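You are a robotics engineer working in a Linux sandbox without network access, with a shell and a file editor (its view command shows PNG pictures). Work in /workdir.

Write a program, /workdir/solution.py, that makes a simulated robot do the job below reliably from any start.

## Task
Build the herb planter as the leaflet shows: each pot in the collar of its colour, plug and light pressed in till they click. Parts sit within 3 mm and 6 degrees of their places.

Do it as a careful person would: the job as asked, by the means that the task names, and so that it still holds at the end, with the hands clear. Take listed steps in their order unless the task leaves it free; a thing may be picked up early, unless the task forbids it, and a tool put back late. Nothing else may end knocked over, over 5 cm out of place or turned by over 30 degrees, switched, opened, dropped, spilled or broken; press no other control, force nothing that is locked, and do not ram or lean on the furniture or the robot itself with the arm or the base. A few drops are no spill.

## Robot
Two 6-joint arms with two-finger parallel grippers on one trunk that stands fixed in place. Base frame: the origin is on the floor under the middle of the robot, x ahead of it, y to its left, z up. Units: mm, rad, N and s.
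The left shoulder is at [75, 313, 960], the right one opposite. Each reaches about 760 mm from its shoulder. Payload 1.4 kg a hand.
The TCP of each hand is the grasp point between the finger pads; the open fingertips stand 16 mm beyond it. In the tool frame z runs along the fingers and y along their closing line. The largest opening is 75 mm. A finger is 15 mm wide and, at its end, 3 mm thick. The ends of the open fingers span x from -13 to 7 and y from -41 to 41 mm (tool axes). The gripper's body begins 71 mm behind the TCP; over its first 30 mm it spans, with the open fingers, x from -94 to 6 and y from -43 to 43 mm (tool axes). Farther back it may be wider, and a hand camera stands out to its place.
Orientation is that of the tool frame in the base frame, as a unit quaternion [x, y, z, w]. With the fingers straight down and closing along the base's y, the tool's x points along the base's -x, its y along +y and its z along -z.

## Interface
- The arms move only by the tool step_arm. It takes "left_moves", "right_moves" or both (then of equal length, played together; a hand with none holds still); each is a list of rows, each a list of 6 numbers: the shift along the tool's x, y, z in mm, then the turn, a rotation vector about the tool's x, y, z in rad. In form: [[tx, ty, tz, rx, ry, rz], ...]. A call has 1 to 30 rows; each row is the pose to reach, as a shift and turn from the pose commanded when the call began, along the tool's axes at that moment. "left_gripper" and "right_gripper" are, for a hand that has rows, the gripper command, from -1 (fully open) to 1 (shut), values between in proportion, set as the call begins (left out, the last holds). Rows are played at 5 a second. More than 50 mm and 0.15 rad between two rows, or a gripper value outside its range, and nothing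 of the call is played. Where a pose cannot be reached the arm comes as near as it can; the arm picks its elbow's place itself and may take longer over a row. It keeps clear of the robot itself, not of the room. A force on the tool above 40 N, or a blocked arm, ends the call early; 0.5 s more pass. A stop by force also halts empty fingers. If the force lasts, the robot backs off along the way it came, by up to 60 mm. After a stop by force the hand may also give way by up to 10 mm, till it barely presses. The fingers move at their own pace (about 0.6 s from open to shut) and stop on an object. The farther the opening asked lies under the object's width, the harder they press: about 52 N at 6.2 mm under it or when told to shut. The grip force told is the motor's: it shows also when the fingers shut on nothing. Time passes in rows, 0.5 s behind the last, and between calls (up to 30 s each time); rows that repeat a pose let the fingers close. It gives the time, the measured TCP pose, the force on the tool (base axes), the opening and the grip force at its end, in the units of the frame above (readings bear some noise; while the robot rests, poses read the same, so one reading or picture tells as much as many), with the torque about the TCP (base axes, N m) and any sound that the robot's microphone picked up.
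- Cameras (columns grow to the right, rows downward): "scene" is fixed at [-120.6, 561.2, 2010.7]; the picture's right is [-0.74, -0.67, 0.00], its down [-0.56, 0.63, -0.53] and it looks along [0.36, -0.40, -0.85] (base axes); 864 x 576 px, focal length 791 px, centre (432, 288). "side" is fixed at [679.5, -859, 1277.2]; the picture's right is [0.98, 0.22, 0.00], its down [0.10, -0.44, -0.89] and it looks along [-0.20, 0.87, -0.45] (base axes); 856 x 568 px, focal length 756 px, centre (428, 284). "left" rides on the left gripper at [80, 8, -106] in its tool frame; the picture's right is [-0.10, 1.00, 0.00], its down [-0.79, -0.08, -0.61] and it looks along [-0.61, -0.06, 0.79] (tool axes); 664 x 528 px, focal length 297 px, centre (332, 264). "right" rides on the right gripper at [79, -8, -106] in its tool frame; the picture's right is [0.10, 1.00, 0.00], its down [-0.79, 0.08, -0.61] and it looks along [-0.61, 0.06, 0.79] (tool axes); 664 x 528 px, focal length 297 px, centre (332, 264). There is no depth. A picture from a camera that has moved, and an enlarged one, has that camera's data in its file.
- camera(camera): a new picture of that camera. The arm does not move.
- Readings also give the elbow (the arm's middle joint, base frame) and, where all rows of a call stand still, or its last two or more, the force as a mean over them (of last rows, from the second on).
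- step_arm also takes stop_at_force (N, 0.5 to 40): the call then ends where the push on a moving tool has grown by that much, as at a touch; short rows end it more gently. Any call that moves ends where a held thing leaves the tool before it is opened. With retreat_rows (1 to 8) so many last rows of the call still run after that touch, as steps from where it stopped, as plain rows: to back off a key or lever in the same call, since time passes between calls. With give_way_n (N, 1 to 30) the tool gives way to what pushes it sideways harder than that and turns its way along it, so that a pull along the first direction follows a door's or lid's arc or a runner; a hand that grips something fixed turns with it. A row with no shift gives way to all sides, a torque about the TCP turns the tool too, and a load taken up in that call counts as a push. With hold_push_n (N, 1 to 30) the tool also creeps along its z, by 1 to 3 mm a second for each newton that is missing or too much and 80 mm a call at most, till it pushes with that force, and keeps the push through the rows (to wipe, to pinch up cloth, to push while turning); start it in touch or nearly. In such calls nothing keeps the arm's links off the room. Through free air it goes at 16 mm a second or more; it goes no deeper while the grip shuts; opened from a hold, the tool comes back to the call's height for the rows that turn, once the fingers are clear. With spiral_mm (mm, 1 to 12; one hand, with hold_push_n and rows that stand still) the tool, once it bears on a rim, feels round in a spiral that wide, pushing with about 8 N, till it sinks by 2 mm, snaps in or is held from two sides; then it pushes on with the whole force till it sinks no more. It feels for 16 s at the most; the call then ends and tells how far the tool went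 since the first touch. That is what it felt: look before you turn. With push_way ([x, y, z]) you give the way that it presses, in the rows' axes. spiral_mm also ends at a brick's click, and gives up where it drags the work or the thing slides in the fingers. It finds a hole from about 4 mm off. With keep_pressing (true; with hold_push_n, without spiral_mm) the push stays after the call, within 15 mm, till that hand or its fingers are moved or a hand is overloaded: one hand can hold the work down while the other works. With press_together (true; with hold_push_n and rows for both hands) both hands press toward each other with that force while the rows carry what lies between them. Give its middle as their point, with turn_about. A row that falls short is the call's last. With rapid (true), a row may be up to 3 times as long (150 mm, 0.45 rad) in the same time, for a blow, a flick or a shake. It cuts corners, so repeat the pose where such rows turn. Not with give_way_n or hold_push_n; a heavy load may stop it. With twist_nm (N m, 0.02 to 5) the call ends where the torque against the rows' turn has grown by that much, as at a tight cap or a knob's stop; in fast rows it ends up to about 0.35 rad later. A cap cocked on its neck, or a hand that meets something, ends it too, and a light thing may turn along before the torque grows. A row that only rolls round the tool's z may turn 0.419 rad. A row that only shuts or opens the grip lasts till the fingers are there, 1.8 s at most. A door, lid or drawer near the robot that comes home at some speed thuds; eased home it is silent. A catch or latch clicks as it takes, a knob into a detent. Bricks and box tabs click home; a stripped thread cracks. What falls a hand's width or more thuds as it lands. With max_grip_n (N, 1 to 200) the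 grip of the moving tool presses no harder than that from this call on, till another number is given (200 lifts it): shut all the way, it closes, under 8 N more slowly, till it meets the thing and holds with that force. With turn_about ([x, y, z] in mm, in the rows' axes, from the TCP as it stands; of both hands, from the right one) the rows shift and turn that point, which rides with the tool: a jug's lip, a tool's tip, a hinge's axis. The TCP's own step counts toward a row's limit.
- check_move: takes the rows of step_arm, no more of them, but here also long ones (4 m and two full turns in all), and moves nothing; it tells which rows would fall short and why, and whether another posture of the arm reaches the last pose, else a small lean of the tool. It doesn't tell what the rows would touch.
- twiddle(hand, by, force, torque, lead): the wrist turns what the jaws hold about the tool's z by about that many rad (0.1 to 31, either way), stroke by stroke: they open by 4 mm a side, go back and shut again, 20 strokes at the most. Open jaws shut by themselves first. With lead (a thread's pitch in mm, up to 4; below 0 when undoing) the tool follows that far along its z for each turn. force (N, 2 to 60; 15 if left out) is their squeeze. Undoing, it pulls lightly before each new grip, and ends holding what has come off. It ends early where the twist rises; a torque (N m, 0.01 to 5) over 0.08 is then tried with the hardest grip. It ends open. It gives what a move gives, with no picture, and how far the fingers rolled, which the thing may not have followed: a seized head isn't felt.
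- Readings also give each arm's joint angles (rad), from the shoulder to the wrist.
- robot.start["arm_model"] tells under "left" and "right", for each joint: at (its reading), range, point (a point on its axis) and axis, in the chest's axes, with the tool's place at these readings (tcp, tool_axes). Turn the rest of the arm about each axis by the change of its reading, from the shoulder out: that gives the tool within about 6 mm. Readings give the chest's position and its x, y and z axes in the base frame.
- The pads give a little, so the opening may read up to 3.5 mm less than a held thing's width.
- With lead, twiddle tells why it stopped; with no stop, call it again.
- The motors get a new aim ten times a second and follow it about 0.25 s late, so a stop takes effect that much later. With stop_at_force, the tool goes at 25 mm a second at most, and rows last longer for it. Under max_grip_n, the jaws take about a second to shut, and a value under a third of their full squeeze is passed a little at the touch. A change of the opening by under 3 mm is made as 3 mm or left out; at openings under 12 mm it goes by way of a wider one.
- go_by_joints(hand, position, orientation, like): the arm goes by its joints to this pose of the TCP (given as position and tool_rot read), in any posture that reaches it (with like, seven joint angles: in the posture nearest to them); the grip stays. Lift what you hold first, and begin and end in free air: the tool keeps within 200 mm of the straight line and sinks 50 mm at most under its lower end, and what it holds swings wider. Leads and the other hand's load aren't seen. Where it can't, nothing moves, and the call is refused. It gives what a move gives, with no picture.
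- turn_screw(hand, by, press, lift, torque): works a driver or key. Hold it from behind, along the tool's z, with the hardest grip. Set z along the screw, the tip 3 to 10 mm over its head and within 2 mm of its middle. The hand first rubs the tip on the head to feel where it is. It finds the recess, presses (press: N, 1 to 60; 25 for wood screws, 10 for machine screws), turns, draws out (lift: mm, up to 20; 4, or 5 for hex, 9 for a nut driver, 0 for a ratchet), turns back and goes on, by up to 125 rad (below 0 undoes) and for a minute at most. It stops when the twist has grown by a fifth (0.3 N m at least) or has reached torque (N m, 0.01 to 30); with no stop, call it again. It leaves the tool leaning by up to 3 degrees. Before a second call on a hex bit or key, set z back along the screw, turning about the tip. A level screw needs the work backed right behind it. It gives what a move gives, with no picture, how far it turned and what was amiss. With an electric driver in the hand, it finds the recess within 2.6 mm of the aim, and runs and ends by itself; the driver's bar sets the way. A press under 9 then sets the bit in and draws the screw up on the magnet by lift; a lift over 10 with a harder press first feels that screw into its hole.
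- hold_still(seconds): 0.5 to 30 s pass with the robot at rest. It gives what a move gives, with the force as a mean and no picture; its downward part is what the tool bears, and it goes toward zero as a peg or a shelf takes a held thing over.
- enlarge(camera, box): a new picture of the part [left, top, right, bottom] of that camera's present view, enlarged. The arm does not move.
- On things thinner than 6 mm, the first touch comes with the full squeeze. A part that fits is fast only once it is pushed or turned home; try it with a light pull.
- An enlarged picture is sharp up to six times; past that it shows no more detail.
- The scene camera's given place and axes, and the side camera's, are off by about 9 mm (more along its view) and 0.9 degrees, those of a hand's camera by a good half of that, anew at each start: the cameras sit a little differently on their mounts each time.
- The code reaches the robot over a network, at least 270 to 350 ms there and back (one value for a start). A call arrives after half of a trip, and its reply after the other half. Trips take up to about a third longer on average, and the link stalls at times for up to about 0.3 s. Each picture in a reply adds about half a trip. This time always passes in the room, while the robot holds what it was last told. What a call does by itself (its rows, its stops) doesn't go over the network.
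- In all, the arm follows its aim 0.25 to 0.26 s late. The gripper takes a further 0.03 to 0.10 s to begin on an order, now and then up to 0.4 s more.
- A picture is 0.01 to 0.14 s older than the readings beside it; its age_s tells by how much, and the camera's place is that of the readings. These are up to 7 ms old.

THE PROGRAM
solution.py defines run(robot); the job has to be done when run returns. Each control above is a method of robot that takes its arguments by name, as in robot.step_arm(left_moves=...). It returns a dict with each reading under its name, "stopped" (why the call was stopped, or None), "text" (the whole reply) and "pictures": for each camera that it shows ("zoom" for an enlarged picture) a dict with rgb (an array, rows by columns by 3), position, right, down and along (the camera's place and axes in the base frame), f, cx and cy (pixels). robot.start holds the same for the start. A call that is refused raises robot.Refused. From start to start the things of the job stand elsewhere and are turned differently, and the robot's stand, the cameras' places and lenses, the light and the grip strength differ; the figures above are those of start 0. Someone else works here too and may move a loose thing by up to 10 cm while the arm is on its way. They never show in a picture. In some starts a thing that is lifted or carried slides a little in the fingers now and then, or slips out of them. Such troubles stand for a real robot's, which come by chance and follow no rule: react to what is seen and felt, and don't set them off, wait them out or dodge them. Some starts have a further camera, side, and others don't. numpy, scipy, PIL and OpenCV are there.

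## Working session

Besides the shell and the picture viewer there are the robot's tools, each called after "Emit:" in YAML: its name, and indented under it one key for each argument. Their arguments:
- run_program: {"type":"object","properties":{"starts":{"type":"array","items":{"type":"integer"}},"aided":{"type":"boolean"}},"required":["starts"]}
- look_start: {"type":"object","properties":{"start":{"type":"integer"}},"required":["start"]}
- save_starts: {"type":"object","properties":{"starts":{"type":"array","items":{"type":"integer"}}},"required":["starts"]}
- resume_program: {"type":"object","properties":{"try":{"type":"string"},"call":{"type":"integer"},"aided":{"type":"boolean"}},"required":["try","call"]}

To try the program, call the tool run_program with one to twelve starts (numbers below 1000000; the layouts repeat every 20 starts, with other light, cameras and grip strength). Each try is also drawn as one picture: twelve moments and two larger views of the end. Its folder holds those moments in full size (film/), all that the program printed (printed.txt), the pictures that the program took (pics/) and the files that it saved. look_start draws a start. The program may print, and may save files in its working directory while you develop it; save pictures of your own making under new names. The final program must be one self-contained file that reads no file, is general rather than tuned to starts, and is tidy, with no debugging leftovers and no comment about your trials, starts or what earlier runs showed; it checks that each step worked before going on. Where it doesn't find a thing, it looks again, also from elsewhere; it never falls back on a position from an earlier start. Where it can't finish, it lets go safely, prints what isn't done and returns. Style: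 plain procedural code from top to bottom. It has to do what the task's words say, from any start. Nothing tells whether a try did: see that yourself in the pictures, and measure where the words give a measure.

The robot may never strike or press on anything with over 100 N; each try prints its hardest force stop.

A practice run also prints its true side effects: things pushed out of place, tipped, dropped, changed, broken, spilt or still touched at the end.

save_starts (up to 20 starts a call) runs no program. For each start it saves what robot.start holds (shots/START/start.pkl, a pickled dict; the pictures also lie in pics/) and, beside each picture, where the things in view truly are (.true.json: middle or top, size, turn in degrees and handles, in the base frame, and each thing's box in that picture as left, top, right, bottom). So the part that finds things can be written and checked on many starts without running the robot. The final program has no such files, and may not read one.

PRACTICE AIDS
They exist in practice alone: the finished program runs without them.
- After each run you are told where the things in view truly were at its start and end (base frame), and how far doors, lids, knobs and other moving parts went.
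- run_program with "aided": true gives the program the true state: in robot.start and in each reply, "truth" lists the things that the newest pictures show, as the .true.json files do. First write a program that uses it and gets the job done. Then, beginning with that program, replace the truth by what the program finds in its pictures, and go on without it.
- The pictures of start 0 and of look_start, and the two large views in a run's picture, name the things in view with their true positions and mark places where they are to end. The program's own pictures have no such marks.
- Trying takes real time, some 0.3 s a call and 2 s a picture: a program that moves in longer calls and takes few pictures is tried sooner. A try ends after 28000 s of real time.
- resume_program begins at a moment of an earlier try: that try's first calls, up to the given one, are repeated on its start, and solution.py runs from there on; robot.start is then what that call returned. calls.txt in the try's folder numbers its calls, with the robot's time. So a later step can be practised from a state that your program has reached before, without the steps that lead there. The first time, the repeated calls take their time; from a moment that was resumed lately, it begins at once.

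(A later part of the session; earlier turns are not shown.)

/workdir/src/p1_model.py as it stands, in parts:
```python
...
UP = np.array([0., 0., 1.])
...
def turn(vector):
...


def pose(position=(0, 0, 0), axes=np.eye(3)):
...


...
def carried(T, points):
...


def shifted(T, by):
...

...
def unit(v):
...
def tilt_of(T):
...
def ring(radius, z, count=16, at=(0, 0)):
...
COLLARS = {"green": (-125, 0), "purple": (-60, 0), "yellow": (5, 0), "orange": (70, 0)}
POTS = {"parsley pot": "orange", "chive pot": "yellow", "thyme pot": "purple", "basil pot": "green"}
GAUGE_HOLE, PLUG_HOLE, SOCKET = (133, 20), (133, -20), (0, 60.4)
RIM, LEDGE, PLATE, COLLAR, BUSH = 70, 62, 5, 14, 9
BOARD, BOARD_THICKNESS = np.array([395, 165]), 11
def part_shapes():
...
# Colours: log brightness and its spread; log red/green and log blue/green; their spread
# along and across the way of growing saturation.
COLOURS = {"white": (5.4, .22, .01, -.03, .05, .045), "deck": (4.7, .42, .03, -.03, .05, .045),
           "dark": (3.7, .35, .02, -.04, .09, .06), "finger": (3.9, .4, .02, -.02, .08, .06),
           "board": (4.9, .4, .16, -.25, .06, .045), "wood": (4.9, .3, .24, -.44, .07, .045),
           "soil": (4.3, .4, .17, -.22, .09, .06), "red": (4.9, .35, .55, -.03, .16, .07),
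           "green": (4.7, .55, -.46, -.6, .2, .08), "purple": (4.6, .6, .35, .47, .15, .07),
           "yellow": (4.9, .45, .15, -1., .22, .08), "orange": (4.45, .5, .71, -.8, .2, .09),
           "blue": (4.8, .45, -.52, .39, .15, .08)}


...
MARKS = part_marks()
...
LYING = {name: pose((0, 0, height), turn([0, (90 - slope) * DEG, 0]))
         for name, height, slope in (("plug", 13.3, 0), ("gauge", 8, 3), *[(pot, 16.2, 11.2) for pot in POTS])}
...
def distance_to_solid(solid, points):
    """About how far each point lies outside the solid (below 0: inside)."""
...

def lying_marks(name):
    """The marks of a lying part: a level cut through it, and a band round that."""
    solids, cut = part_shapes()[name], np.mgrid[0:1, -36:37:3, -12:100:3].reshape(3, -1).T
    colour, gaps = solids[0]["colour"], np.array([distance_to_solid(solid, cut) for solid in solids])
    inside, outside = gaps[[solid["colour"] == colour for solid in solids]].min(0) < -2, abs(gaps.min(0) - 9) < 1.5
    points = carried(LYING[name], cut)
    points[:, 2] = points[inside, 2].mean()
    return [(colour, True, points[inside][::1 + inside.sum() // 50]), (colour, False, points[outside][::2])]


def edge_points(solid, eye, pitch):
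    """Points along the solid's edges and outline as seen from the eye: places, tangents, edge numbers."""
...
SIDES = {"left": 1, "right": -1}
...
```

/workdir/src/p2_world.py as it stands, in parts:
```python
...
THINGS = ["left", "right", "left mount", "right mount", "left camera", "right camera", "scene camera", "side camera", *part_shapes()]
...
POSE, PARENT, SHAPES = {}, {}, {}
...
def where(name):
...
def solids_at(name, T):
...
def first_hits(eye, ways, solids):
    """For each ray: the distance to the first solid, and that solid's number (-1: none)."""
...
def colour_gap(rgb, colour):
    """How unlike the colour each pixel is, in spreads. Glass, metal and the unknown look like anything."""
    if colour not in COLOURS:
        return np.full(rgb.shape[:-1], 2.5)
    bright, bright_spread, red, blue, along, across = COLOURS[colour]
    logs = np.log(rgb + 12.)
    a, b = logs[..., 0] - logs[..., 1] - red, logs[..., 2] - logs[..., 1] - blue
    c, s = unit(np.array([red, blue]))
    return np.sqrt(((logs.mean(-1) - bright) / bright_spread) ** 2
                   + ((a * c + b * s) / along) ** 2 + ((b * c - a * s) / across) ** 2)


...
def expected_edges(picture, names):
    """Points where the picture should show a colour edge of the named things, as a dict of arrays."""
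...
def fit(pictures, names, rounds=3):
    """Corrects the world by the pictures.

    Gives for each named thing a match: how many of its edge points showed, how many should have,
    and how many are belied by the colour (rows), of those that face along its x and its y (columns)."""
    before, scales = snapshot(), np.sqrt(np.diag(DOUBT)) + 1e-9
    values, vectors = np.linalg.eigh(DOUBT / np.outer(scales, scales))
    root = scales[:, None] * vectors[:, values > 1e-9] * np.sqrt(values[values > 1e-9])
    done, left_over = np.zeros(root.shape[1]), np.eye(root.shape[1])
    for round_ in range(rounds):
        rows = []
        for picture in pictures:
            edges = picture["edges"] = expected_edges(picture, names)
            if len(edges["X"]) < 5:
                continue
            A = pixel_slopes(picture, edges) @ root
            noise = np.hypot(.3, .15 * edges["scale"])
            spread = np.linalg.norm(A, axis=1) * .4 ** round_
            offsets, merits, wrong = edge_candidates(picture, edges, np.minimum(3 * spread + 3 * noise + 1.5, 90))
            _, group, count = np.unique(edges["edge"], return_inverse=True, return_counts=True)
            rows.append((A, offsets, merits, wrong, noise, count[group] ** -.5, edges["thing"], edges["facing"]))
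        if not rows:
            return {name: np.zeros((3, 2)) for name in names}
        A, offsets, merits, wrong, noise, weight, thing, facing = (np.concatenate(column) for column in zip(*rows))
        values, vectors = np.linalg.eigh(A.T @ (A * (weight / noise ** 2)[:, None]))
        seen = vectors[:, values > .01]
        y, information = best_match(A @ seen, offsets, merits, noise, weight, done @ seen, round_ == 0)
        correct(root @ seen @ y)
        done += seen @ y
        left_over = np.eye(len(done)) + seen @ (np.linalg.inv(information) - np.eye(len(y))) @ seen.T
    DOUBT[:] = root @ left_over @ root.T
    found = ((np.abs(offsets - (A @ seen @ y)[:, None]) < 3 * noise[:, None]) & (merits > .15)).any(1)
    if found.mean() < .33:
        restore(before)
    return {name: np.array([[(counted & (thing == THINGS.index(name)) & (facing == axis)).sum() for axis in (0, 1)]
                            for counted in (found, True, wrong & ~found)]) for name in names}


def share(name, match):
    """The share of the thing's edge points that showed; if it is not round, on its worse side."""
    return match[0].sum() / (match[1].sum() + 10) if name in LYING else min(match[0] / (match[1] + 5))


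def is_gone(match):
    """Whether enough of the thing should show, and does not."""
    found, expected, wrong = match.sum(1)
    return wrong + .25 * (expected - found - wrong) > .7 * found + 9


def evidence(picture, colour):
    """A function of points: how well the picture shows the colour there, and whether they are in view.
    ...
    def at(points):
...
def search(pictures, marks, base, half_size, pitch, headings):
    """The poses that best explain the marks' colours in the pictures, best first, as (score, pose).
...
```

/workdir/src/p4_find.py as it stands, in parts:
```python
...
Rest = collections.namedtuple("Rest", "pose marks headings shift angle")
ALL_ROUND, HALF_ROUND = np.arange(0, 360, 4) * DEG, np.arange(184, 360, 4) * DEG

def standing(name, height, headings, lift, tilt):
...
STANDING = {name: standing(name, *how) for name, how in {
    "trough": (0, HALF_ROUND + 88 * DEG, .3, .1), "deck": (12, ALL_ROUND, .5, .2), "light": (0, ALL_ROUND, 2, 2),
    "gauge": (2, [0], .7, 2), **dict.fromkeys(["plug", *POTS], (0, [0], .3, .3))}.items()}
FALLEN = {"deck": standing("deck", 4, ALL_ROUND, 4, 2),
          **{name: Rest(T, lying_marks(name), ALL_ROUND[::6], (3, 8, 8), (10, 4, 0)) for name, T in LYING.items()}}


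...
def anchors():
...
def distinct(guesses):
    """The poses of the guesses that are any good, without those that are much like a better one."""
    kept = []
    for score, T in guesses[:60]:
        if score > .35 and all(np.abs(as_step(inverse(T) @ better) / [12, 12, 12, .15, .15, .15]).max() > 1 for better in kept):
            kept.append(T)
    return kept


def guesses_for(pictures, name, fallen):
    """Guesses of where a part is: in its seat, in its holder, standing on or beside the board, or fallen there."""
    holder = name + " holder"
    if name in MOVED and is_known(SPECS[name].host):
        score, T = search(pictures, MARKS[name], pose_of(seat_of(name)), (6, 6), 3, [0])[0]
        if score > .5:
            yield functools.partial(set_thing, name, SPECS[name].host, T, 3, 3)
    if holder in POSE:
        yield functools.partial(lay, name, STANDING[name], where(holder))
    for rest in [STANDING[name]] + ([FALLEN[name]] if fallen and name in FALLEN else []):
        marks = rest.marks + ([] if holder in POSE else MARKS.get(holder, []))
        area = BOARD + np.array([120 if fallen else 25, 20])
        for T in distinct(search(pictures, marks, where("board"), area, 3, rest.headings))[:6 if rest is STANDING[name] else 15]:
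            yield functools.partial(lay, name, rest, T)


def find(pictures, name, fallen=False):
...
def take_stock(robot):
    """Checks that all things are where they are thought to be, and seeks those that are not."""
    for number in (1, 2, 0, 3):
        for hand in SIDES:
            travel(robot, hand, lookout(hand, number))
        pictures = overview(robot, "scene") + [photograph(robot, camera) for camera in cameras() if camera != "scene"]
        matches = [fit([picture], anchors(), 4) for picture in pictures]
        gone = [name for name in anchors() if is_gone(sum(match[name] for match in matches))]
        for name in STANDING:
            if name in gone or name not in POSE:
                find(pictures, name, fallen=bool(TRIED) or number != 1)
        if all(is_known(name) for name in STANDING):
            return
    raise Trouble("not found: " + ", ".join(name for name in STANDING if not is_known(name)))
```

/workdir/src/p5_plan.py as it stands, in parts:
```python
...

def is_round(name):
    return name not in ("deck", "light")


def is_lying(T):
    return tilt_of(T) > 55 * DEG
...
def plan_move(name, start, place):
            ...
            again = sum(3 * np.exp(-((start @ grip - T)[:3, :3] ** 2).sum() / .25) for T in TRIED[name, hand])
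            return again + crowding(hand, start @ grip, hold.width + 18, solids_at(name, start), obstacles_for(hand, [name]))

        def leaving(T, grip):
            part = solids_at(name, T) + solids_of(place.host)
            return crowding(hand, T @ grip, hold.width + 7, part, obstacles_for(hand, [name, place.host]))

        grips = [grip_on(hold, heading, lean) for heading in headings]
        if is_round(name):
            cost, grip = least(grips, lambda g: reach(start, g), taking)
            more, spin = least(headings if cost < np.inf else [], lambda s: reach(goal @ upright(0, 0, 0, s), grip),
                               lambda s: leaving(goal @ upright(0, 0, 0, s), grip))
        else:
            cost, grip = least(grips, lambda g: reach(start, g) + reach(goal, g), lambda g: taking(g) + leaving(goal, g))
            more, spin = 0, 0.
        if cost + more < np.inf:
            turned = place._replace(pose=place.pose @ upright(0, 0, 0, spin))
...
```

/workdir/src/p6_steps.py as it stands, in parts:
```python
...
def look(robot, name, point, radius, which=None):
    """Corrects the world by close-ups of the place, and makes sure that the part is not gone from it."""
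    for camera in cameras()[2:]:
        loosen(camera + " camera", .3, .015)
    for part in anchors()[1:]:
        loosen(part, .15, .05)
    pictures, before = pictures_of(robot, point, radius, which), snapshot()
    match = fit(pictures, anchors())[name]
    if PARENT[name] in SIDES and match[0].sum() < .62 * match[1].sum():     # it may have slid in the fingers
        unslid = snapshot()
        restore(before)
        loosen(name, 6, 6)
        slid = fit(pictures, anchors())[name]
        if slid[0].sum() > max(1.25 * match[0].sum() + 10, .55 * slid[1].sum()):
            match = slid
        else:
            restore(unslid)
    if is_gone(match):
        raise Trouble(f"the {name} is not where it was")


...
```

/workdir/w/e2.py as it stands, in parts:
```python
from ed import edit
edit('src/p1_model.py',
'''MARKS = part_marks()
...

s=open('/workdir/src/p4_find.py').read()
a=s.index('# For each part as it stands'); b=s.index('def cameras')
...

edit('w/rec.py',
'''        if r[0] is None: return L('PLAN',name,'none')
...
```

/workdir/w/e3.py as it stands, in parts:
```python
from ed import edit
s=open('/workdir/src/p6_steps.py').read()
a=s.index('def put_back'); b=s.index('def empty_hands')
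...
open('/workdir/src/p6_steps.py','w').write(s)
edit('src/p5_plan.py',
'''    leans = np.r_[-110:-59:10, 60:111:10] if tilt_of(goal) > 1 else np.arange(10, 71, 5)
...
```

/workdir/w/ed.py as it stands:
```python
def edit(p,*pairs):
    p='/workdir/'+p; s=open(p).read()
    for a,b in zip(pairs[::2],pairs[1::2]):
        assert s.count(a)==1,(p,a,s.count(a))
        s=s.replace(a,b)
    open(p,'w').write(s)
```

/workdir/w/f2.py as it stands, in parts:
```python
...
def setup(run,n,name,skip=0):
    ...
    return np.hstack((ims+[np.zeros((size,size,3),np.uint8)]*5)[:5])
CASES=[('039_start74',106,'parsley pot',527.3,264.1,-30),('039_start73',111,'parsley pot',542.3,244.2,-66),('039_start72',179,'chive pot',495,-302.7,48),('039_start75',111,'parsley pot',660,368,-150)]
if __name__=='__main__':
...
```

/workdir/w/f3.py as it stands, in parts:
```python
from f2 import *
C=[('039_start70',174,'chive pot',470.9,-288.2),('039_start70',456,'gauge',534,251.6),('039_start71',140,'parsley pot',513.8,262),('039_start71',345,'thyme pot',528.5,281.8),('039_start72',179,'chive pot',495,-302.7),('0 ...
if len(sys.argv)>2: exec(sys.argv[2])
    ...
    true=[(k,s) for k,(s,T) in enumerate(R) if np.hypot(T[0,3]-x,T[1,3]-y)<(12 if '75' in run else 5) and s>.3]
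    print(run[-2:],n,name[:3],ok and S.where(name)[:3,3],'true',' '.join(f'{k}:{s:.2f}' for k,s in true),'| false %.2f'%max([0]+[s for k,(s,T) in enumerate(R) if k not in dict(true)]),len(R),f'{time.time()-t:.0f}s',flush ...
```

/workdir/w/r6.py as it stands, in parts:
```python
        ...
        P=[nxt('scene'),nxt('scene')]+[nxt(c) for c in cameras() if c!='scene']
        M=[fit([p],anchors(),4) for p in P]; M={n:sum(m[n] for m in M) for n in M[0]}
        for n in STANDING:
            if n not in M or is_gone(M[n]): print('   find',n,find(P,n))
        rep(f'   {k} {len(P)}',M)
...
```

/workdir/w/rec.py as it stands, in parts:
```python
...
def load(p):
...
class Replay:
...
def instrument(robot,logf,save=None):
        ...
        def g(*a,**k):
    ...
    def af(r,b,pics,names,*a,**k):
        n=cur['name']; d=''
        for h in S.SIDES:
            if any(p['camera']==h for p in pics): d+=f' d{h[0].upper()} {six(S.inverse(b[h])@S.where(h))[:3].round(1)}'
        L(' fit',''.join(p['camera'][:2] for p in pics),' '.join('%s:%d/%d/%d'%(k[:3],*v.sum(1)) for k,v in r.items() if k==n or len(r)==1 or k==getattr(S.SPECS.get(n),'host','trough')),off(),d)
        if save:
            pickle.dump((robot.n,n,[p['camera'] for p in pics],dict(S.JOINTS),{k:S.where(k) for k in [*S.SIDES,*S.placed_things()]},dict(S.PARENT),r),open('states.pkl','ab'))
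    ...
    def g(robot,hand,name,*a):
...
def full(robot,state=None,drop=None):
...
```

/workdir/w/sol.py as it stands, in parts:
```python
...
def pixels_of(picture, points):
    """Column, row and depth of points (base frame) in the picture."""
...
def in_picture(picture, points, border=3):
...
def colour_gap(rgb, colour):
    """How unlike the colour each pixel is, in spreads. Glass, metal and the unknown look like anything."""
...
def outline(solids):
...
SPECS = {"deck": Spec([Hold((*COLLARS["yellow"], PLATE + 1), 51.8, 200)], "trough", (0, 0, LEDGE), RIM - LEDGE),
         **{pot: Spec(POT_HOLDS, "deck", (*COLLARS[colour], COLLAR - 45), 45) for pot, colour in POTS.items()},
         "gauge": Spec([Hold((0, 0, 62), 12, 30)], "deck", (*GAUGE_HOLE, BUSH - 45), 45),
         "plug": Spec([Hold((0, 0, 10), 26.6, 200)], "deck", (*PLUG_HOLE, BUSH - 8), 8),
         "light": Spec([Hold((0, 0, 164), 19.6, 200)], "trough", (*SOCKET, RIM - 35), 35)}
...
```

View /workdir/w/a.png

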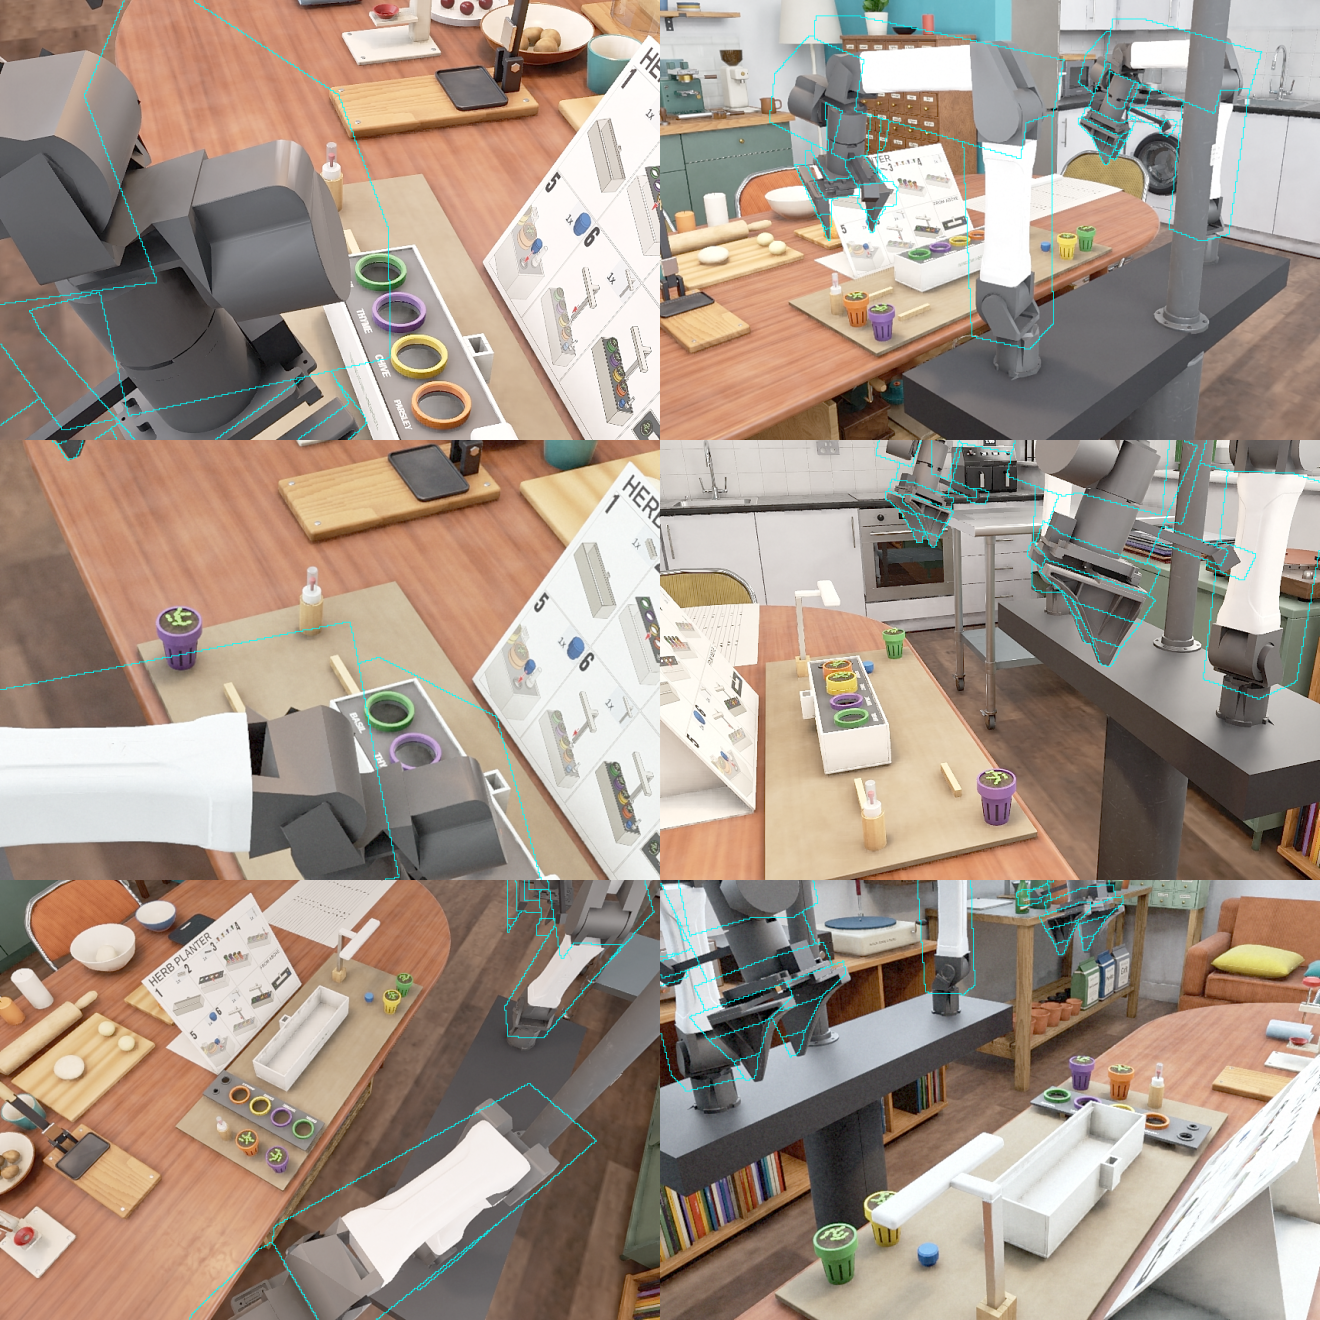

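```bash
cd /workdir; rm -rf src_v4; cp -r src src_v4; cd w; python - <<'E'
from ed import edit
# per-picture matches
edit('src/p2_world.py',
'''    Gives for each named thing a match: how many of its edge points showed, how many should have,
    and how many are belied by the colour (rows), of those that face along its x and its y (columns)."""''',
'''    Gives for each named thing a match in each picture: how many of its edge points showed, how many should have,
    and how many are belied by the colour (rows), of those that face along its x and its y (columns)."""''',
'''        for picture in pictures:
            edges = picture["edges"] = expected_edges(picture, names)''',
'''        for number, picture in enumerate(pictures):
            edges = expected_edges(picture, names)''',
'''            rows.append((A, offsets, merits, wrong, noise, count[group] ** -.5, edges["thing"], edges["facing"]))
        if not rows:
            return {name: np.zeros((3, 2)) for name in names}
        A, offsets, merits, wrong, noise, weight, thing, facing = (np.concatenate(column) for column in zip(*rows))''',
'''            labels = np.c_[edges["thing"], np.full(len(A), number), edges["facing"]]
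            rows.append((A, offsets, merits, wrong, noise, count[group] ** -.5, labels))
        if not rows:
            return dict(zip(THINGS, matches))
        A, offsets, merits, wrong, noise, weight, labels = (np.concatenate(column) for column in zip(*rows))''',
'''    done, left_over = np.zeros(root.shape[1]), np.eye(root.shape[1])
''','''    done, left_over = np.zeros(root.shape[1]), np.eye(root.shape[1])
    matches = np.zeros((len(THINGS), len(pictures), 3, 2))
''',
'''    return {name: np.array([[(counted & (thing == THINGS.index(name)) & (facing == axis)).sum() for axis in (0, 1)]
                            for counted in (found, True, wrong & ~found)]) for name in names}
''','''    for row, counted in enumerate((found, 1, wrong & ~found)):
        np.add.at(matches[:, :, row], tuple(labels.T), counted)
    return dict(zip(THINGS, matches))
''',
'''    return match[0].sum() / (match[1].sum() + 10) if name in LYING else min(match[0] / (match[1] + 5))


def is_gone(match):
    """Whether enough of the thing should show, and does not."""
    found, expected, wrong = match.sum(1)
    return wrong + .25 * (expected - found - wrong) > .7 * found + 9
''','''    found, expected, _ = np.sum(matches, 0)
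    return found.sum() / (expected.sum() + 10) if name in ROUND else min(found / (expected + 5))


def is_gone(name, matches):
    """Whether enough of the thing should show and does not, and no single picture shows it well."""
    found, expected, wrong = np.sum(matches, (0, 2))
    return (wrong + .25 * (expected - found - wrong) > .7 * found + 9
            and all(share(name, [match]) < .55 for match in matches))
''','def share(name, match):','def share(name, matches):')
edit('src/p4_find.py','''is_gone(sum(match[name] for match in matches))]''','''is_gone(name, [match[name][0] for match in matches])]''')
edit('src/p6_steps.py','''    match = fit(pictures, anchors())[name]
    if PARENT[name] in SIDES and match[0].sum() < .62 * match[1].sum():     # it may have slid in the fingers''',
'''    matches = fit(pictures, anchors())[name]
    found, expected, _ = matches.sum((0, 2))
    if PARENT[name] in SIDES and found < .62 * expected:     # it may have slid in the fingers''',
'''        if slid[0].sum() > max(1.25 * match[0].sum() + 10, .55 * slid[1].sum()):
            match = slid''','''        if slid[:, 0].sum() > max(1.25 * found + 10, .55 * slid[:, 1].sum()):
            matches = slid''','''    if is_gone(match):''','''    if is_gone(name, matches):''')
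edit('src/p1_model.py','''GAUGE_HOLE, PLUG_HOLE, SOCKET =''','''ROUND = (*POTS, "gauge", "plug")
GAUGE_HOLE, PLUG_HOLE, SOCKET =''')
edit('src/p5_plan.py','''def is_round(name):
    return name not in ("deck", "light")


''','','if is_round(name):','if name in ROUND:')
E
grep -n '"edges"\]' /workdir/src/*.py dbg.py; cat dbg.py | head -40
```

```text
import numpy as np, cv2, pickle
import sol as S
from lm import sheet
np.set_printoptions(precision=2,suppress=True,linewidth=200)
def overlay(p,names=None,k=1):
    E=S.expected_edges(p,names or [n for n in S.placed_things() if n not in S.SIDES])
    im=cv2.resize(p['rgb'],None,fx=k,fy=k,interpolation=cv2.INTER_CUBIC)
    if len(E['X'])==0: return im
    noise=np.hypot(.3,.15*E['scale']); o,m=S.edge_candidates(p,E,3*noise+1.5)[:2]; ok=((np.abs(o)<3*noise[:,None])&(m>.15)).any(1)
    for u,g in zip(E['pixel'],ok):
        cv2.circle(im,tuple(np.round(((u+.5)*k-.5)*16).astype(int).tolist()),18,(0,255,255) if g else (255,0,0),-1,cv2.LINE_AA,4)
    return im
def six(T): return np.r_[T[:3,3],np.degrees(S.as_step(T)[3:])].round(2)
def fmt(d): return ' '.join(f'{k.split()[0][:5]}{"H" if "holder" in k else ""}:{v:.2f}' for k,v in d.items())
```

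```bash
cd /workdir/w; python - <<'E'
from ed import edit
edit('src/p1_model.py',
'''# along and across the way of growing saturation.
COLOURS = {"white": (5.4, .22, .01, -.03, .05, .045), "deck": (4.7, .42, .03, -.03, .05, .045),
           "dark": (3.7, .35, .02, -.04, .09, .06), "finger": (3.9, .4, .02, -.02, .08, .06),
           "board": (4.9, .4, .16, -.25, .06, .045), "wood": (4.9, .3, .24, -.44, .07, .045),
           "soil": (4.3, .4, .17, -.22, .09, .06), "red": (4.9, .35, .55, -.03, .16, .07),
           "green": (4.7, .55, -.46, -.6, .2, .08), "purple": (4.6, .6, .35, .47, .15, .07),
           "yellow": (4.9, .45, .15, -1., .22, .08), "orange": (4.45, .5, .71, -.8, .2, .09),
           "blue": (4.8, .45, -.52, .39, .15, .08)}
''','''# along and across the way of growing saturation. The vivid ones pale in bright light.
VIVID = {"green": (4.6, .6, -.58, -.7, .15, .08), "purple": (4.6, .6, .41, .58, .13, .075),
         "yellow": (4.8, .55, .2, -1.26, .2, .08), "orange": (4.55, .55, .69, -.82, .15, .085),
         "blue": (4.8, .5, -.61, .46, .13, .08)}
COLOURS = {"white": (5.4, .22, .01, -.03, .05, .045), "deck": (4.7, .42, .03, -.03, .05, .045),
           "dark": (3.7, .35, .02, -.04, .09, .06), "finger": (3.9, .4, .02, -.02, .08, .06),
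           "board": (4.9, .4, .16, -.25, .06, .045), "wood": (4.9, .3, .24, -.44, .07, .045),
           "soil": (4.3, .4, .17, -.22, .09, .06), "red": (4.9, .35, .55, -.03, .16, .07), **VIVID}
''')
edit('src/p2_world.py','''    a, b = logs[..., 0] - logs[..., 1] - red, logs[..., 2] - logs[..., 1] - blue
''','''    fade = np.interp(logs.mean(-1), (3.9, 4.65, 5.5), (1.1, .97, .42)) if colour in VIVID else 1
    a, b = logs[..., 0] - logs[..., 1] - red * fade, logs[..., 2] - logs[..., 1] - blue * fade
''')
# general finder
edit('src/p1_model.py','''def lying_marks(name):
    """The marks of a lying part: a level cut through it, and a band round that."""
    solids, cut = part_shapes()[name], np.mgrid[0:1, -36:37:3, -12:100:3].reshape(3, -1).T
    colour, gaps = solids[0]["colour"], np.array([distance_to_solid(solid, cut) for solid in solids])
    inside, outside = gaps[[solid["colour"] == colour for solid in solids]].min(0) < -2, abs(gaps.min(0) - 9) < 1.5
    points = carried(LYING[name], cut)
    points[:, 2] = points[inside, 2].mean()
    return [(colour, True, points[inside][::1 + inside.sum() // 50]), (colour, False, points[outside][::2])]


''','')
edit('src/p4_find.py','''FALLEN = {"deck": standing("deck", 4, ALL_ROUND, 4, 2),
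          **{name: Rest(T, lying_marks(name), ALL_ROUND[::6], (3, 8, 8), (10, 4, 0)) for name, T in LYING.items()}}
''','''DECK_OFF_ITS_HOLDER = standing("deck", 4, ALL_ROUND, 4, 2)
ATTITUDES = [turn([0, 0, heading]) @ turn([0, tilt, 0]) for tilt in np.linspace(0, np.pi, 10)
             for heading in np.linspace(0, 2 * np.pi, 1 + int(18 * np.sin(tilt)), endpoint=False)]
''',
'''def guesses_for(pictures, name, fallen):''','''def tumbled(pictures, name):
    """Poses of a round part, in any attitude and at any height, that match the patches of its colour, as (score, pose)."""
    colour = SHAPES[name][0]["colour"]
    coloured = np.array([solid["colour"] == colour for solid in SHAPES[name]] + [False])
    points = outline(list(itertools.compress(solids_at(name, np.eye(4)), coloured)))
    width, _, height = np.ptp(points, axis=0)
    size = np.hypot(width, height) / 2
    marks = [(colour, True, ring(width / 4, 0, 8)), (colour, False, ring(1.3 * size, 0))]
    patches = [found for z in (8, 30, 55, 85) for found in search(pictures, marks, shifted(where("board"), z * UP), FAR_AREA, 4, [0])]
    views, found = [evidence(picture, colour) for picture in pictures], []
    for centre in [T[:3, 3] for T in distinct(patches)[:8]]:
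        poses = [pose(centre - axes[:, 2] * height / 2, axes) for axes in ATTITUDES]
        shifts, both, either = np.mgrid[-4:5, -4:5, -4:5].reshape(3, -1).T * size / 7, 0, 30
        for picture, view in zip(pictures, views):
            eye = where(picture["camera"] + " camera")[:3, 3]
            across = np.linalg.svd([centre - eye])[2][1:]
            window = centre + np.mgrid[-10:11, -10:11].reshape(2, -1).T @ across * size / 8
            shows, in_view = view(shifts[:, None] + window)
            should = np.float32([coloured[first_hits(eye, unit(window - eye), solids_at(name, T))[1]] for T in poses]).T
            both, either = both + shows @ should, either + (in_view - shows) @ should + shows.sum(1)[:, None]
        found += [(scores.max(), shifted(T, shifts[scores.argmax()])) for T, scores in zip(poses, (both / either).T)]
    return found


def guesses_for(pictures, name, fallen):''',
'''    for rest in [STANDING[name]] + ([FALLEN[name]] if fallen and name in FALLEN else []):
        marks = rest.marks + ([] if holder in POSE else MARKS.get(holder, []))
        area = BOARD + np.array([120 if fallen else 25, 20])
        for T in distinct(search(pictures, marks, where("board"), area, 3, rest.headings))[:6 if rest is STANDING[name] else 15]:
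            yield functools.partial(lay, name, rest, T)
''','''    for rest in [STANDING[name]] + [DECK_OFF_ITS_HOLDER] * (fallen and name == "deck"):
        marks = rest.marks + ([] if holder in POSE else MARKS.get(holder, []))
        for T in distinct(search(pictures, marks, where("board"), FAR_AREA if fallen else NEAR_AREA, 3, rest.headings))[:6]:
            yield functools.partial(lay, name, rest, T)
    if fallen and name in ROUND:
        for T in distinct(tumbled(pictures, name))[:8]:
            yield functools.partial(set_thing, name, "board", T, 6, (10, 10, 0))
''','''    for score, T in guesses[:60]:''','''    for score, T in sorted(guesses, key=lambda guess: -guess[0])[:60]:''',
'''ALL_ROUND, HALF_ROUND =''','''NEAR_AREA, FAR_AREA = BOARD + (25, 20), BOARD + (140, 30)      # where parts are sought at first, and after a mishap
ALL_ROUND, HALF_ROUND =''')
edit('w/rec.py',"(k[:3],*v.sum(1)) for k,v in r.items() if k==n or len(r)==1 or k==getattr(S.SPECS.get(n),'host','trough'))","(k[:3],*r[k].sum((0,2))) for k in names if k==n or len(names)==1 or k==getattr(S.SPECS.get(n),'host','trough'))")
edit('w/r6.py',"M={n:sum(m[n] for m in M) for n in M[0]}","M={n:[m[n][0] for m in M] for n in anchors()}","is_gone(M[n])","is_gone(n,M[n])")
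E
sh mk.sh; cat > f4.py <<'E'
from f2 import *
C=[('042_start86',160,'parsley pot',490,282),('039_start70',174,'chive pot',470.9,-288.2),('039_start70',456,'gauge',534,251.6),('039_start71',140,'parsley pot',513.8,262),('039_start71',345,'thyme pot',528.5,281.8),('039_start72',179,'chive pot',495,-302.7),('039_start72',277,'chive pot',440.8,-101.7),('039_start72',426,'basil pot',455.4,-375),('039_start72',524,'gauge',537.5,249.7),('039_start73',111,'parsley pot',542.3,244.2),('039_start74',106,'parsley pot',527.3,264.1),('039_start75',111,'parsley pot',615,375),('039_start75',141,'parsley pot',615,375),('033_start56',223,'thyme pot',388,302)]
if len(sys.argv)>2: exec(sys.argv[2])
f=S.fit; tb=S.tumbled
for run,n,name,x,y in C[int(sys.argv[1])::2]:
    S.fit=f; P=setup(run,n,name); R=[]; G=[]
    def fit(pics,names,*a):
        r=f(pics,names,*a); T=S.where(name); R.append((S.share(name,r[name]),T)); return r
    def tumbled(*a):
        R.append((0,np.eye(4))); g=tb(*a); G.extend(sorted(g,key=lambda g:-g[0])); return g
    S.fit=fit; S.tumbled=tumbled; t=time.time(); ok=S.find(P,name,True)
    near=lambda T,d:np.hypot(T[0,3]-x,T[1,3]-y)<d
    k0=[k for k,(s,T) in enumerate(R) if T[0,3]==0]; k0=k0[0]+1 if k0 else 0
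    true=[(k,s) for k,(s,T) in enumerate(R) if near(T,25 if '75' in run or '86' in run else 6) and s>.3]
    print(run[-2:],n,name[:3],ok and (S.where(name)[:3,3],round(S.tilt_of(S.where(name))/S.DEG)),'true',' '.join(f'{k-k0}:{s:.2f}' for k,s in true),'| false %.2f'%max([0]+[s for k,(s,T) in enumerate(R) if k not in dict(true)]),'iou %.2f/%.2f'%(max([0]+[s for s,T in G if near(T,20)]),max([0]+[s for s,T in G if not near(T,20)])),f'{time.time()-t:.0f}s',flush=True)
E
(python f4.py 0 > o0 2>&1 & python f4.py 1 > o1 2>&1; wait); cat o0 o1 | tail -30
```

```text
86 160 par False true  | false 0.28 iou 0.32/0.40 10s
70 456 gau (array([534.2, 251.6, 765.2]), 83) true 5:0.67 | false 0.58 iou 0.43/0.43 12s
71 345 thy (array([528.6, 281.8, 776.2]), 79) true 0:0.61 1:0.62 2:0.60 3:0.63 5:0.42 6:0.58 | false 0.24 iou 0.72/0.58 14s
72 277 chi (array([ 440.8, -101.7,  777.1]), 78) true 0:0.72 | false 0.17 iou 0.52/0.47 10s
72 524 gau (array([538.6, 249.4, 764.7]), 83) true 0:0.71 | false 0.14 iou 0.48/0.46 10s
74 106 par (array([528.3, 264.5, 777.8]), 79) true 0:0.52 1:0.50 3:0.57 | false 0.32 iou 0.37/0.34 11s
75 141 par (array([620.6, 331.3, 763.7]), 78) true  | false 0.55 iou 0.34/0.40 11s
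70 174 chi (array([ 470.7, -288.4,  776.9]), 78) true 0:0.73 | false 0.07 iou 0.56/0.49 11s
71 140 par (array([513.7, 262.2, 775.9]), 78) true 0:0.76 | false 0.08 iou 0.43/0.37 11s
72 179 chi (array([ 495.4, -302.4,  777.3]), 79) true 0:0.71 | false 0.08 iou 0.59/0.51 11s
72 426 bas (array([ 455.4, -374.9,  777.3]), 79) true 0:0.62 1:0.64 2:0.63 3:0.60 6:0.54 | false 0.34 iou 0.60/0.47 11s
73 111 par False true  | false 0.07 iou 0.34/0.35 10s
75 111 par (array([621.3, 331. , 764.7]), 78) true  | false 0.51 iou 0.34/0.38 11s
56 223 thy (array([388.2, 301.9, 775.3]), 79) true 0:0.67 1:0.68 2:0.58 3:0.68 5:0.64 6:0.66 | false 0.38 iou 0.75/0.64 11s
```

```bash
cd /workdir/w; cat > f5.py <<'E'
from f2 import *
rows=[]
for run,n,name,c in [('042_start86',160,'parsley pot',(488,282,795)),('039_start73',111,'parsley pot',(550,225,785)),('039_start75',111,'parsley pot',(618,360,775))]:
    P=setup(run,n,name); a=[];b=[]; c=np.array(c,float); size=220
    for p in P:
        if not S.in_picture(p,c): continue
        px,d=S.pixels_of(p,c); z=size/(150*p['f']/d); M=np.array([[z,0,size/2-z*px[0]],[0,z,size/2-z*px[1]]])
        im=cv2.warpAffine(p['rgb'],M,(size,size),flags=cv2.INTER_CUBIC); cv2.putText(im,p['camera'],(3,14),0,.5,(255,255,0)); a.append(im)
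        lk=1/(1+(S.colour_gap(p['rgb'],'orange')/2.8)**6); b.append(cv2.warpAffine(np.uint8(lk*255),M,(size,size))[...,None].repeat(3,2))
    z=[np.zeros((size,size,3),np.uint8)]*4
    rows+=[np.hstack((a+z)[:4]),np.hstack((b+z)[:4])]
cv2.imwrite('a.png',np.vstack(rows)[...,::-1])
E
python f5.py
```

```text
(no output)
```

View /workdir/w/a.png

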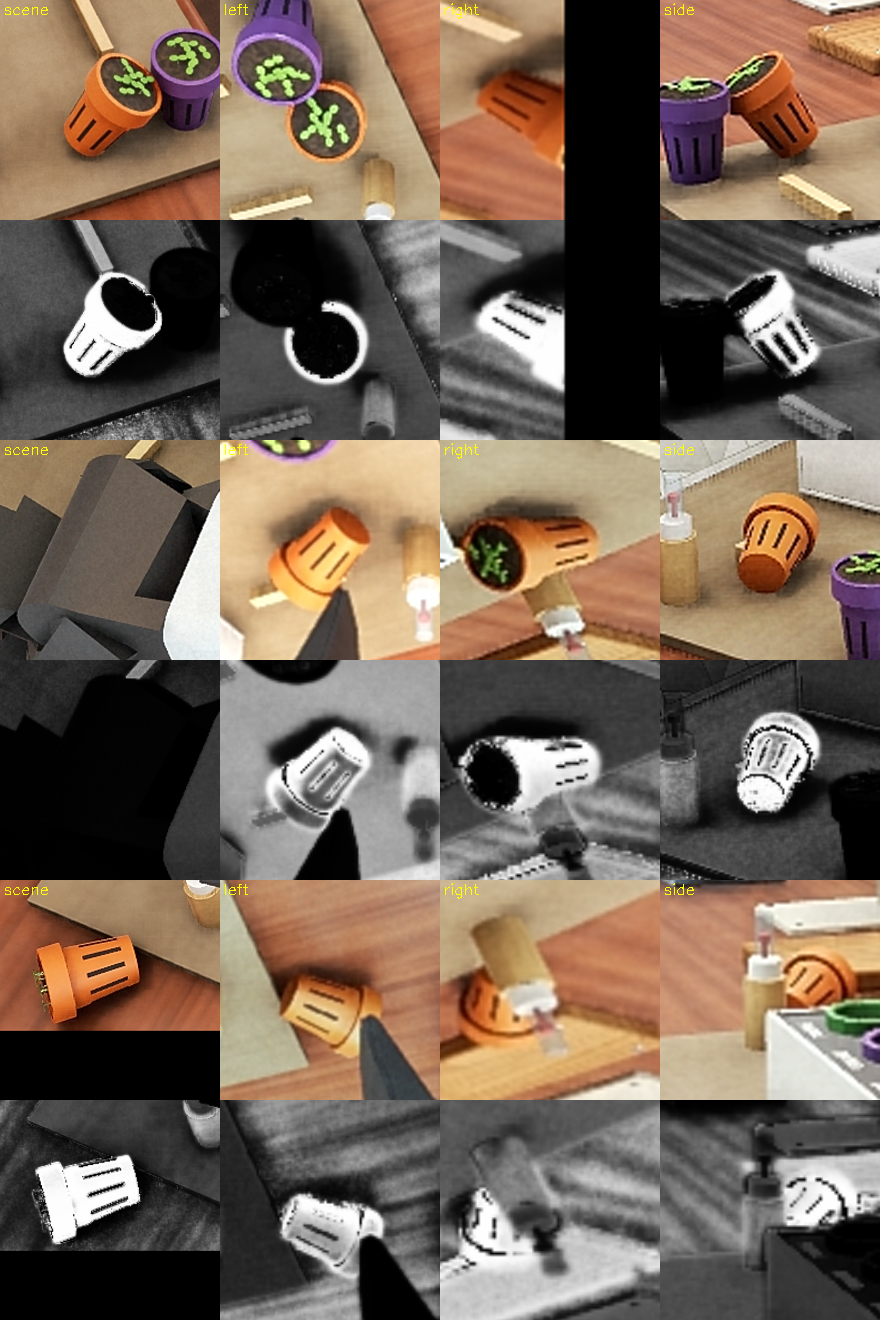

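```bash
cd /workdir/w; cat > c3.py <<'E'
import pickle,numpy as np,sol as S
D=pickle.load(open('col0.pkl','rb'))+pickle.load(open('col1.pkl','rb'))
V={c:np.vstack([d[4] for d in D if d[3]==c]).astype(float) for c in S.VIVID}
def stats(c,k,cc,off,show=False):
    v=V[c]; v=v[S.colour_gap(v,c)<4.5]; L0=np.log(v+12).mean(1)
    h,e=np.histogram(L0,12,(3.7,5.5)); w=1/np.sqrt(h[np.clip(np.digitize(L0,e)-1,0,11)]+200)
    lg=np.log(v+off)-k*np.log(1-v/cc); X=np.c_[lg[:,0]-lg[:,1],lg[:,2]-lg[:,1]]; m=np.average(X,0,w); u=S.unit(m); al=(X-m)@u; ac=(X-m)@[-u[1],u[0]]
    s=[np.average(abs(t),0,w)*1.25 for t in (al,ac)]
    if show:
        print(c,m.round(2),np.round(s,3),'L',np.average(lg.mean(1),0,w).round(2),lg.mean(1).std().round(2),' '.join('%.2f/%.2f'%(np.median(al[b]),np.median(ac[b])) for lo in np.arange(3.8,5.4,.3) for b in [(L0>lo)&(L0<lo+.3)] if b.any()))
    return np.array(s)/np.linalg.norm(m)
for off in (12,20):
  for k,cc in ((0,300),(.3,262),(.3,275),(.5,265),(.5,280),(.7,275),(.7,300),(1,290),(1,320)):
    print(off,k,cc,np.array([stats(c,k,cc,off) for c in V]).mean(0).round(3))
for c in V: stats(c,.5,265,12,True)
E
python c3.py
```

```text
12 0 300 [0.203 0.082]
12 0.3 262 [0.136 0.078]
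12 0.3 275 [0.143 0.075]
12 0.5 265 [0.135 0.08 ]
12 0.5 280 [0.134 0.076]
12 0.7 275 [0.141 0.079]
12 0.7 300 [0.136 0.075]
12 1 290 [0.151 0.078]
12 1 320 [0.14  0.076]
20 0 300 [0.184 0.086]
20 0.3 262 [0.138 0.076]
20 0.3 275 [0.14  0.075]
20 0.5 265 [0.151 0.078]
20 0.5 280 [0.143 0.074]
20 0.7 275 [0.162 0.076]
20 0.7 300 [0.149 0.075]
20 1 290 [0.177 0.075]
20 1 320 [0.158 0.075]
green [-0.71 -0.88] [0.164 0.082] L 4.5 0.49 -0.02/0.02 0.02/-0.01 0.10/-0.04 0.15/-0.02 -0.07/-0.02 0.18/-0.04
purple [0.47 0.68] [0.13  0.096] L 4.61 0.51 -0.03/-0.01 -0.01/-0.00 0.06/0.04 0.09/0.04 0.02/0.01 0.11/0.06
yellow [ 0.38 -1.49] [0.213 0.113] L 5.02 0.56 0.02/-0.02 -0.00/-0.02 0.01/-0.01 0.07/-0.04 0.05/0.06 0.02/0.07
orange [ 1.06 -0.9 ] [0.185 0.106] L 4.75 0.5 -0.00/-0.07 0.05/-0.04 0.04/0.02 -0.02/0.05 -0.04/0.05 -0.09/0.18
blue [-0.68  0.71] [0.099 0.063] L 4.9 0.51 -0.04/0.05 -0.04/0.01 -0.03/-0.02 0.01/0.02 0.02/-0.03
```

```bash
cd /workdir/w; sed -i 's/^for off in (12,20):/for off in ():/; s/stats(c,.5,265,12,True)/stats(c,.4,270,12,True)/' c3.py; python c3.py; python - <<'E'
from ed import edit
edit('src/p4_find.py','''        shifts, both, either = np.mgrid[-4:5, -4:5, -4:5].reshape(3, -1).T * size / 7, 0, 30
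''','''        shifts, agreement, contrast, expected = np.mgrid[-4:5, -4:5, -4:5].reshape(3, -1).T * size / 7, 0, 10, 10
''','''            both, either = both + shows @ should, either + (in_view - shows) @ should + shows.sum(1)[:, None]
        found += [(scores.max(), shifted(T, shifts[scores.argmax()])) for T, scores in zip(poses, (both / either).T)]
''','''            count = in_view.sum(1, keepdims=True) + 1
            shows, area = shows - in_view * shows.sum(1, keepdims=True) / count, in_view @ should
            agreement += shows @ should
            contrast += (shows ** 2).sum(1, keepdims=True)
            expected += area - area ** 2 / count
        correlation = agreement / np.sqrt(contrast * expected)
        found += [(scores.max(), shifted(T, shifts[scores.argmax()])) for T, scores in zip(poses, correlation.T)]
''')
E
```

```text
green [-0.67 -0.83] [0.154 0.079] L 4.46 0.47 0.00/0.02 0.04/-0.01 0.09/-0.03 0.12/-0.02 -0.14/-0.02 -0.01/-0.03
purple [0.45 0.65] [0.122 0.09 ] L 4.56 0.48 -0.01/-0.01 0.00/-0.00 0.06/0.03 0.08/0.04 -0.03/0.01 -0.00/0.05
yellow [ 0.33 -1.41] [0.205 0.093] L 4.92 0.51 0.08/-0.00 0.05/-0.00 0.03/0.00 0.06/-0.04 -0.02/0.03 -0.17/0.00
orange [ 0.97 -0.87] [0.183 0.091] L 4.68 0.46 0.05/-0.05 0.08/-0.02 0.05/0.02 -0.06/0.03 -0.15/0.00 -0.29/0.08
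blue [-0.65  0.64] [0.084 0.054] L 4.83 0.47 0.01/0.03 -0.01/-0.00 -0.01/-0.02 -0.01/0.02 -0.02/-0.02
```

```bash
cd /workdir/w; sed -i 's/stats(c,.4,270,12,True)/stats(c,.5,272,12,True)/' c3.py; python c3.py; python - <<'E'
from ed import edit
edit('src/p1_model.py','''The vivid ones pale in bright light.
VIVID = {"green": (4.6, .6, -.58, -.7, .15, .08), "purple": (4.6, .6, .41, .58, .13, .075),
         "yellow": (4.8, .55, .2, -1.26, .2, .08), "orange": (4.55, .55, .69, -.82, .15, .085),
         "blue": (4.8, .5, -.61, .46, .13, .08)}
''','''The vivid ones would pale in bright
# light, so for them the cameras' squeezing of the highlights is undone first.
VIVID = {"green": (4.7, .7, -.7, -.86, .18, .09), "purple": (4.7, .7, .47, .67, .15, .09),
         "yellow": (5., .65, .36, -1.46, .24, .1), "orange": (4.8, .65, 1.03, -.88, .18, .1),
         "blue": (4.9, .6, -.67, .68, .15, .09)}
''')
edit('src/p2_world.py','''    logs = np.log(rgb + 12.)
    fade = np.interp(logs.mean(-1), (3.9, 4.65, 5.5), (1.1, .97, .42)) if colour in VIVID else 1
    a, b = logs[..., 0] - logs[..., 1] - red * fade, logs[..., 2] - logs[..., 1] - blue * fade
''','''    logs = np.log(rgb + 12.) - (np.log(1 - rgb / 272) / 2 if colour in VIVID else 0)
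    a, b = logs[..., 0] - logs[..., 1] - red, logs[..., 2] - logs[..., 1] - blue
''')
E
sh mk.sh; python f5.py; sed -i "s/'parsley pot',615,375/'parsley pot',621,331/g" f4.py; (python f4.py 0 > o0 2>&1 & python f4.py 1 > o1 2>&1; wait); cat o0 o1 | tail -30
```

```text
green [-0.7  -0.87] [0.162 0.082] L 4.5 0.48 -0.01/0.02 0.03/-0.01 0.10/-0.04 0.15/-0.02 -0.10/-0.02 0.07/-0.03
purple [0.47 0.68] [0.128 0.094] L 4.6 0.5 -0.02/-0.01 -0.00/-0.00 0.06/0.04 0.09/0.04 0.00/0.01 0.06/0.05
yellow [ 0.36 -1.47] [0.21 0.1 ] L 4.99 0.54 0.04/-0.01 0.02/-0.01 0.02/0.00 0.07/-0.03 0.02/0.04 -0.09/-0.00
orange [ 1.03 -0.9 ] [0.183 0.097] L 4.73 0.49 0.02/-0.06 0.07/-0.03 0.05/0.02 -0.03/0.04 -0.10/0.01 -0.24/0.08
blue [-0.68  0.69] [0.091 0.058] L 4.88 0.5 -0.02/0.04 -0.03/0.00 -0.02/-0.02 0.00/0.02 0.01/-0.03
86 160 par (array([505. , 277.5, 770.1]), 30) true 0:0.69 1:0.71 | false 0.22 iou 0.65/0.70 11s
70 456 gau (array([534.2, 251.6, 765.2]), 83) true 2:0.67 | false 0.58 iou 0.70/0.67 11s
71 345 thy (array([529. , 281.5, 775. ]), 77) true 0:0.62 1:0.63 2:0.59 3:0.62 5:0.60 | false 0.23 iou 0.84/0.74 12s
72 277 chi (array([ 440.8, -101.7,  777.1]), 79) true 0:0.72 | false 0.05 iou 0.76/0.69 9s
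72 524 gau (array([536.7, 253.5, 766.8]), 80) true 0:0.67 | false 0.64 iou 0.72/0.68 12s
74 106 par (array([528.3, 264.5, 777.8]), 80) true 0:0.54 1:0.49 2:0.60 3:0.40 4:0.43 5:0.45 | false 0.27 iou 0.73/0.63 14s
75 141 par (array([620.7, 331.2, 763.5]), 78) true 0:0.58 1:0.59 2:0.47 4:0.57 5:0.36 | false 0.26 iou 0.60/0.55 10s
70 174 chi (array([ 470.7, -288.4,  776.9]), 78) true 0:0.72 | false 0.09 iou 0.80/0.68 9s
71 140 par (array([513.7, 262.2, 775.9]), 78) true 0:0.74 | false 0.07 iou 0.76/0.63 10s
72 179 chi (array([ 495.4, -302.5,  777.2]), 79) true 0:0.67 1:0.65 2:0.66 4:0.68 | false 0.42 iou 0.79/0.68 14s
72 426 bas (array([ 455.3, -374.9,  777.2]), 79) true 0:0.61 1:0.64 2:0.63 5:0.65 6:0.63 | false 0.34 iou 0.80/0.65 15s
73 111 par (array([542.7, 244.3, 776.6]), 77) true 0:0.59 2:0.47 4:0.59 5:0.58 7:0.57 | false 0.33 iou 0.72/0.66 13s
75 111 par (array([621.5, 330.9, 763.8]), 78) true 0:0.55 1:0.42 2:0.56 3:0.54 5:0.32 | false 0.28 iou 0.63/0.56 12s
56 223 thy (array([388.4, 301.7, 775.1]), 79) true 0:0.65 1:0.71 | false 0.12 iou 0.88/0.77 8s
```

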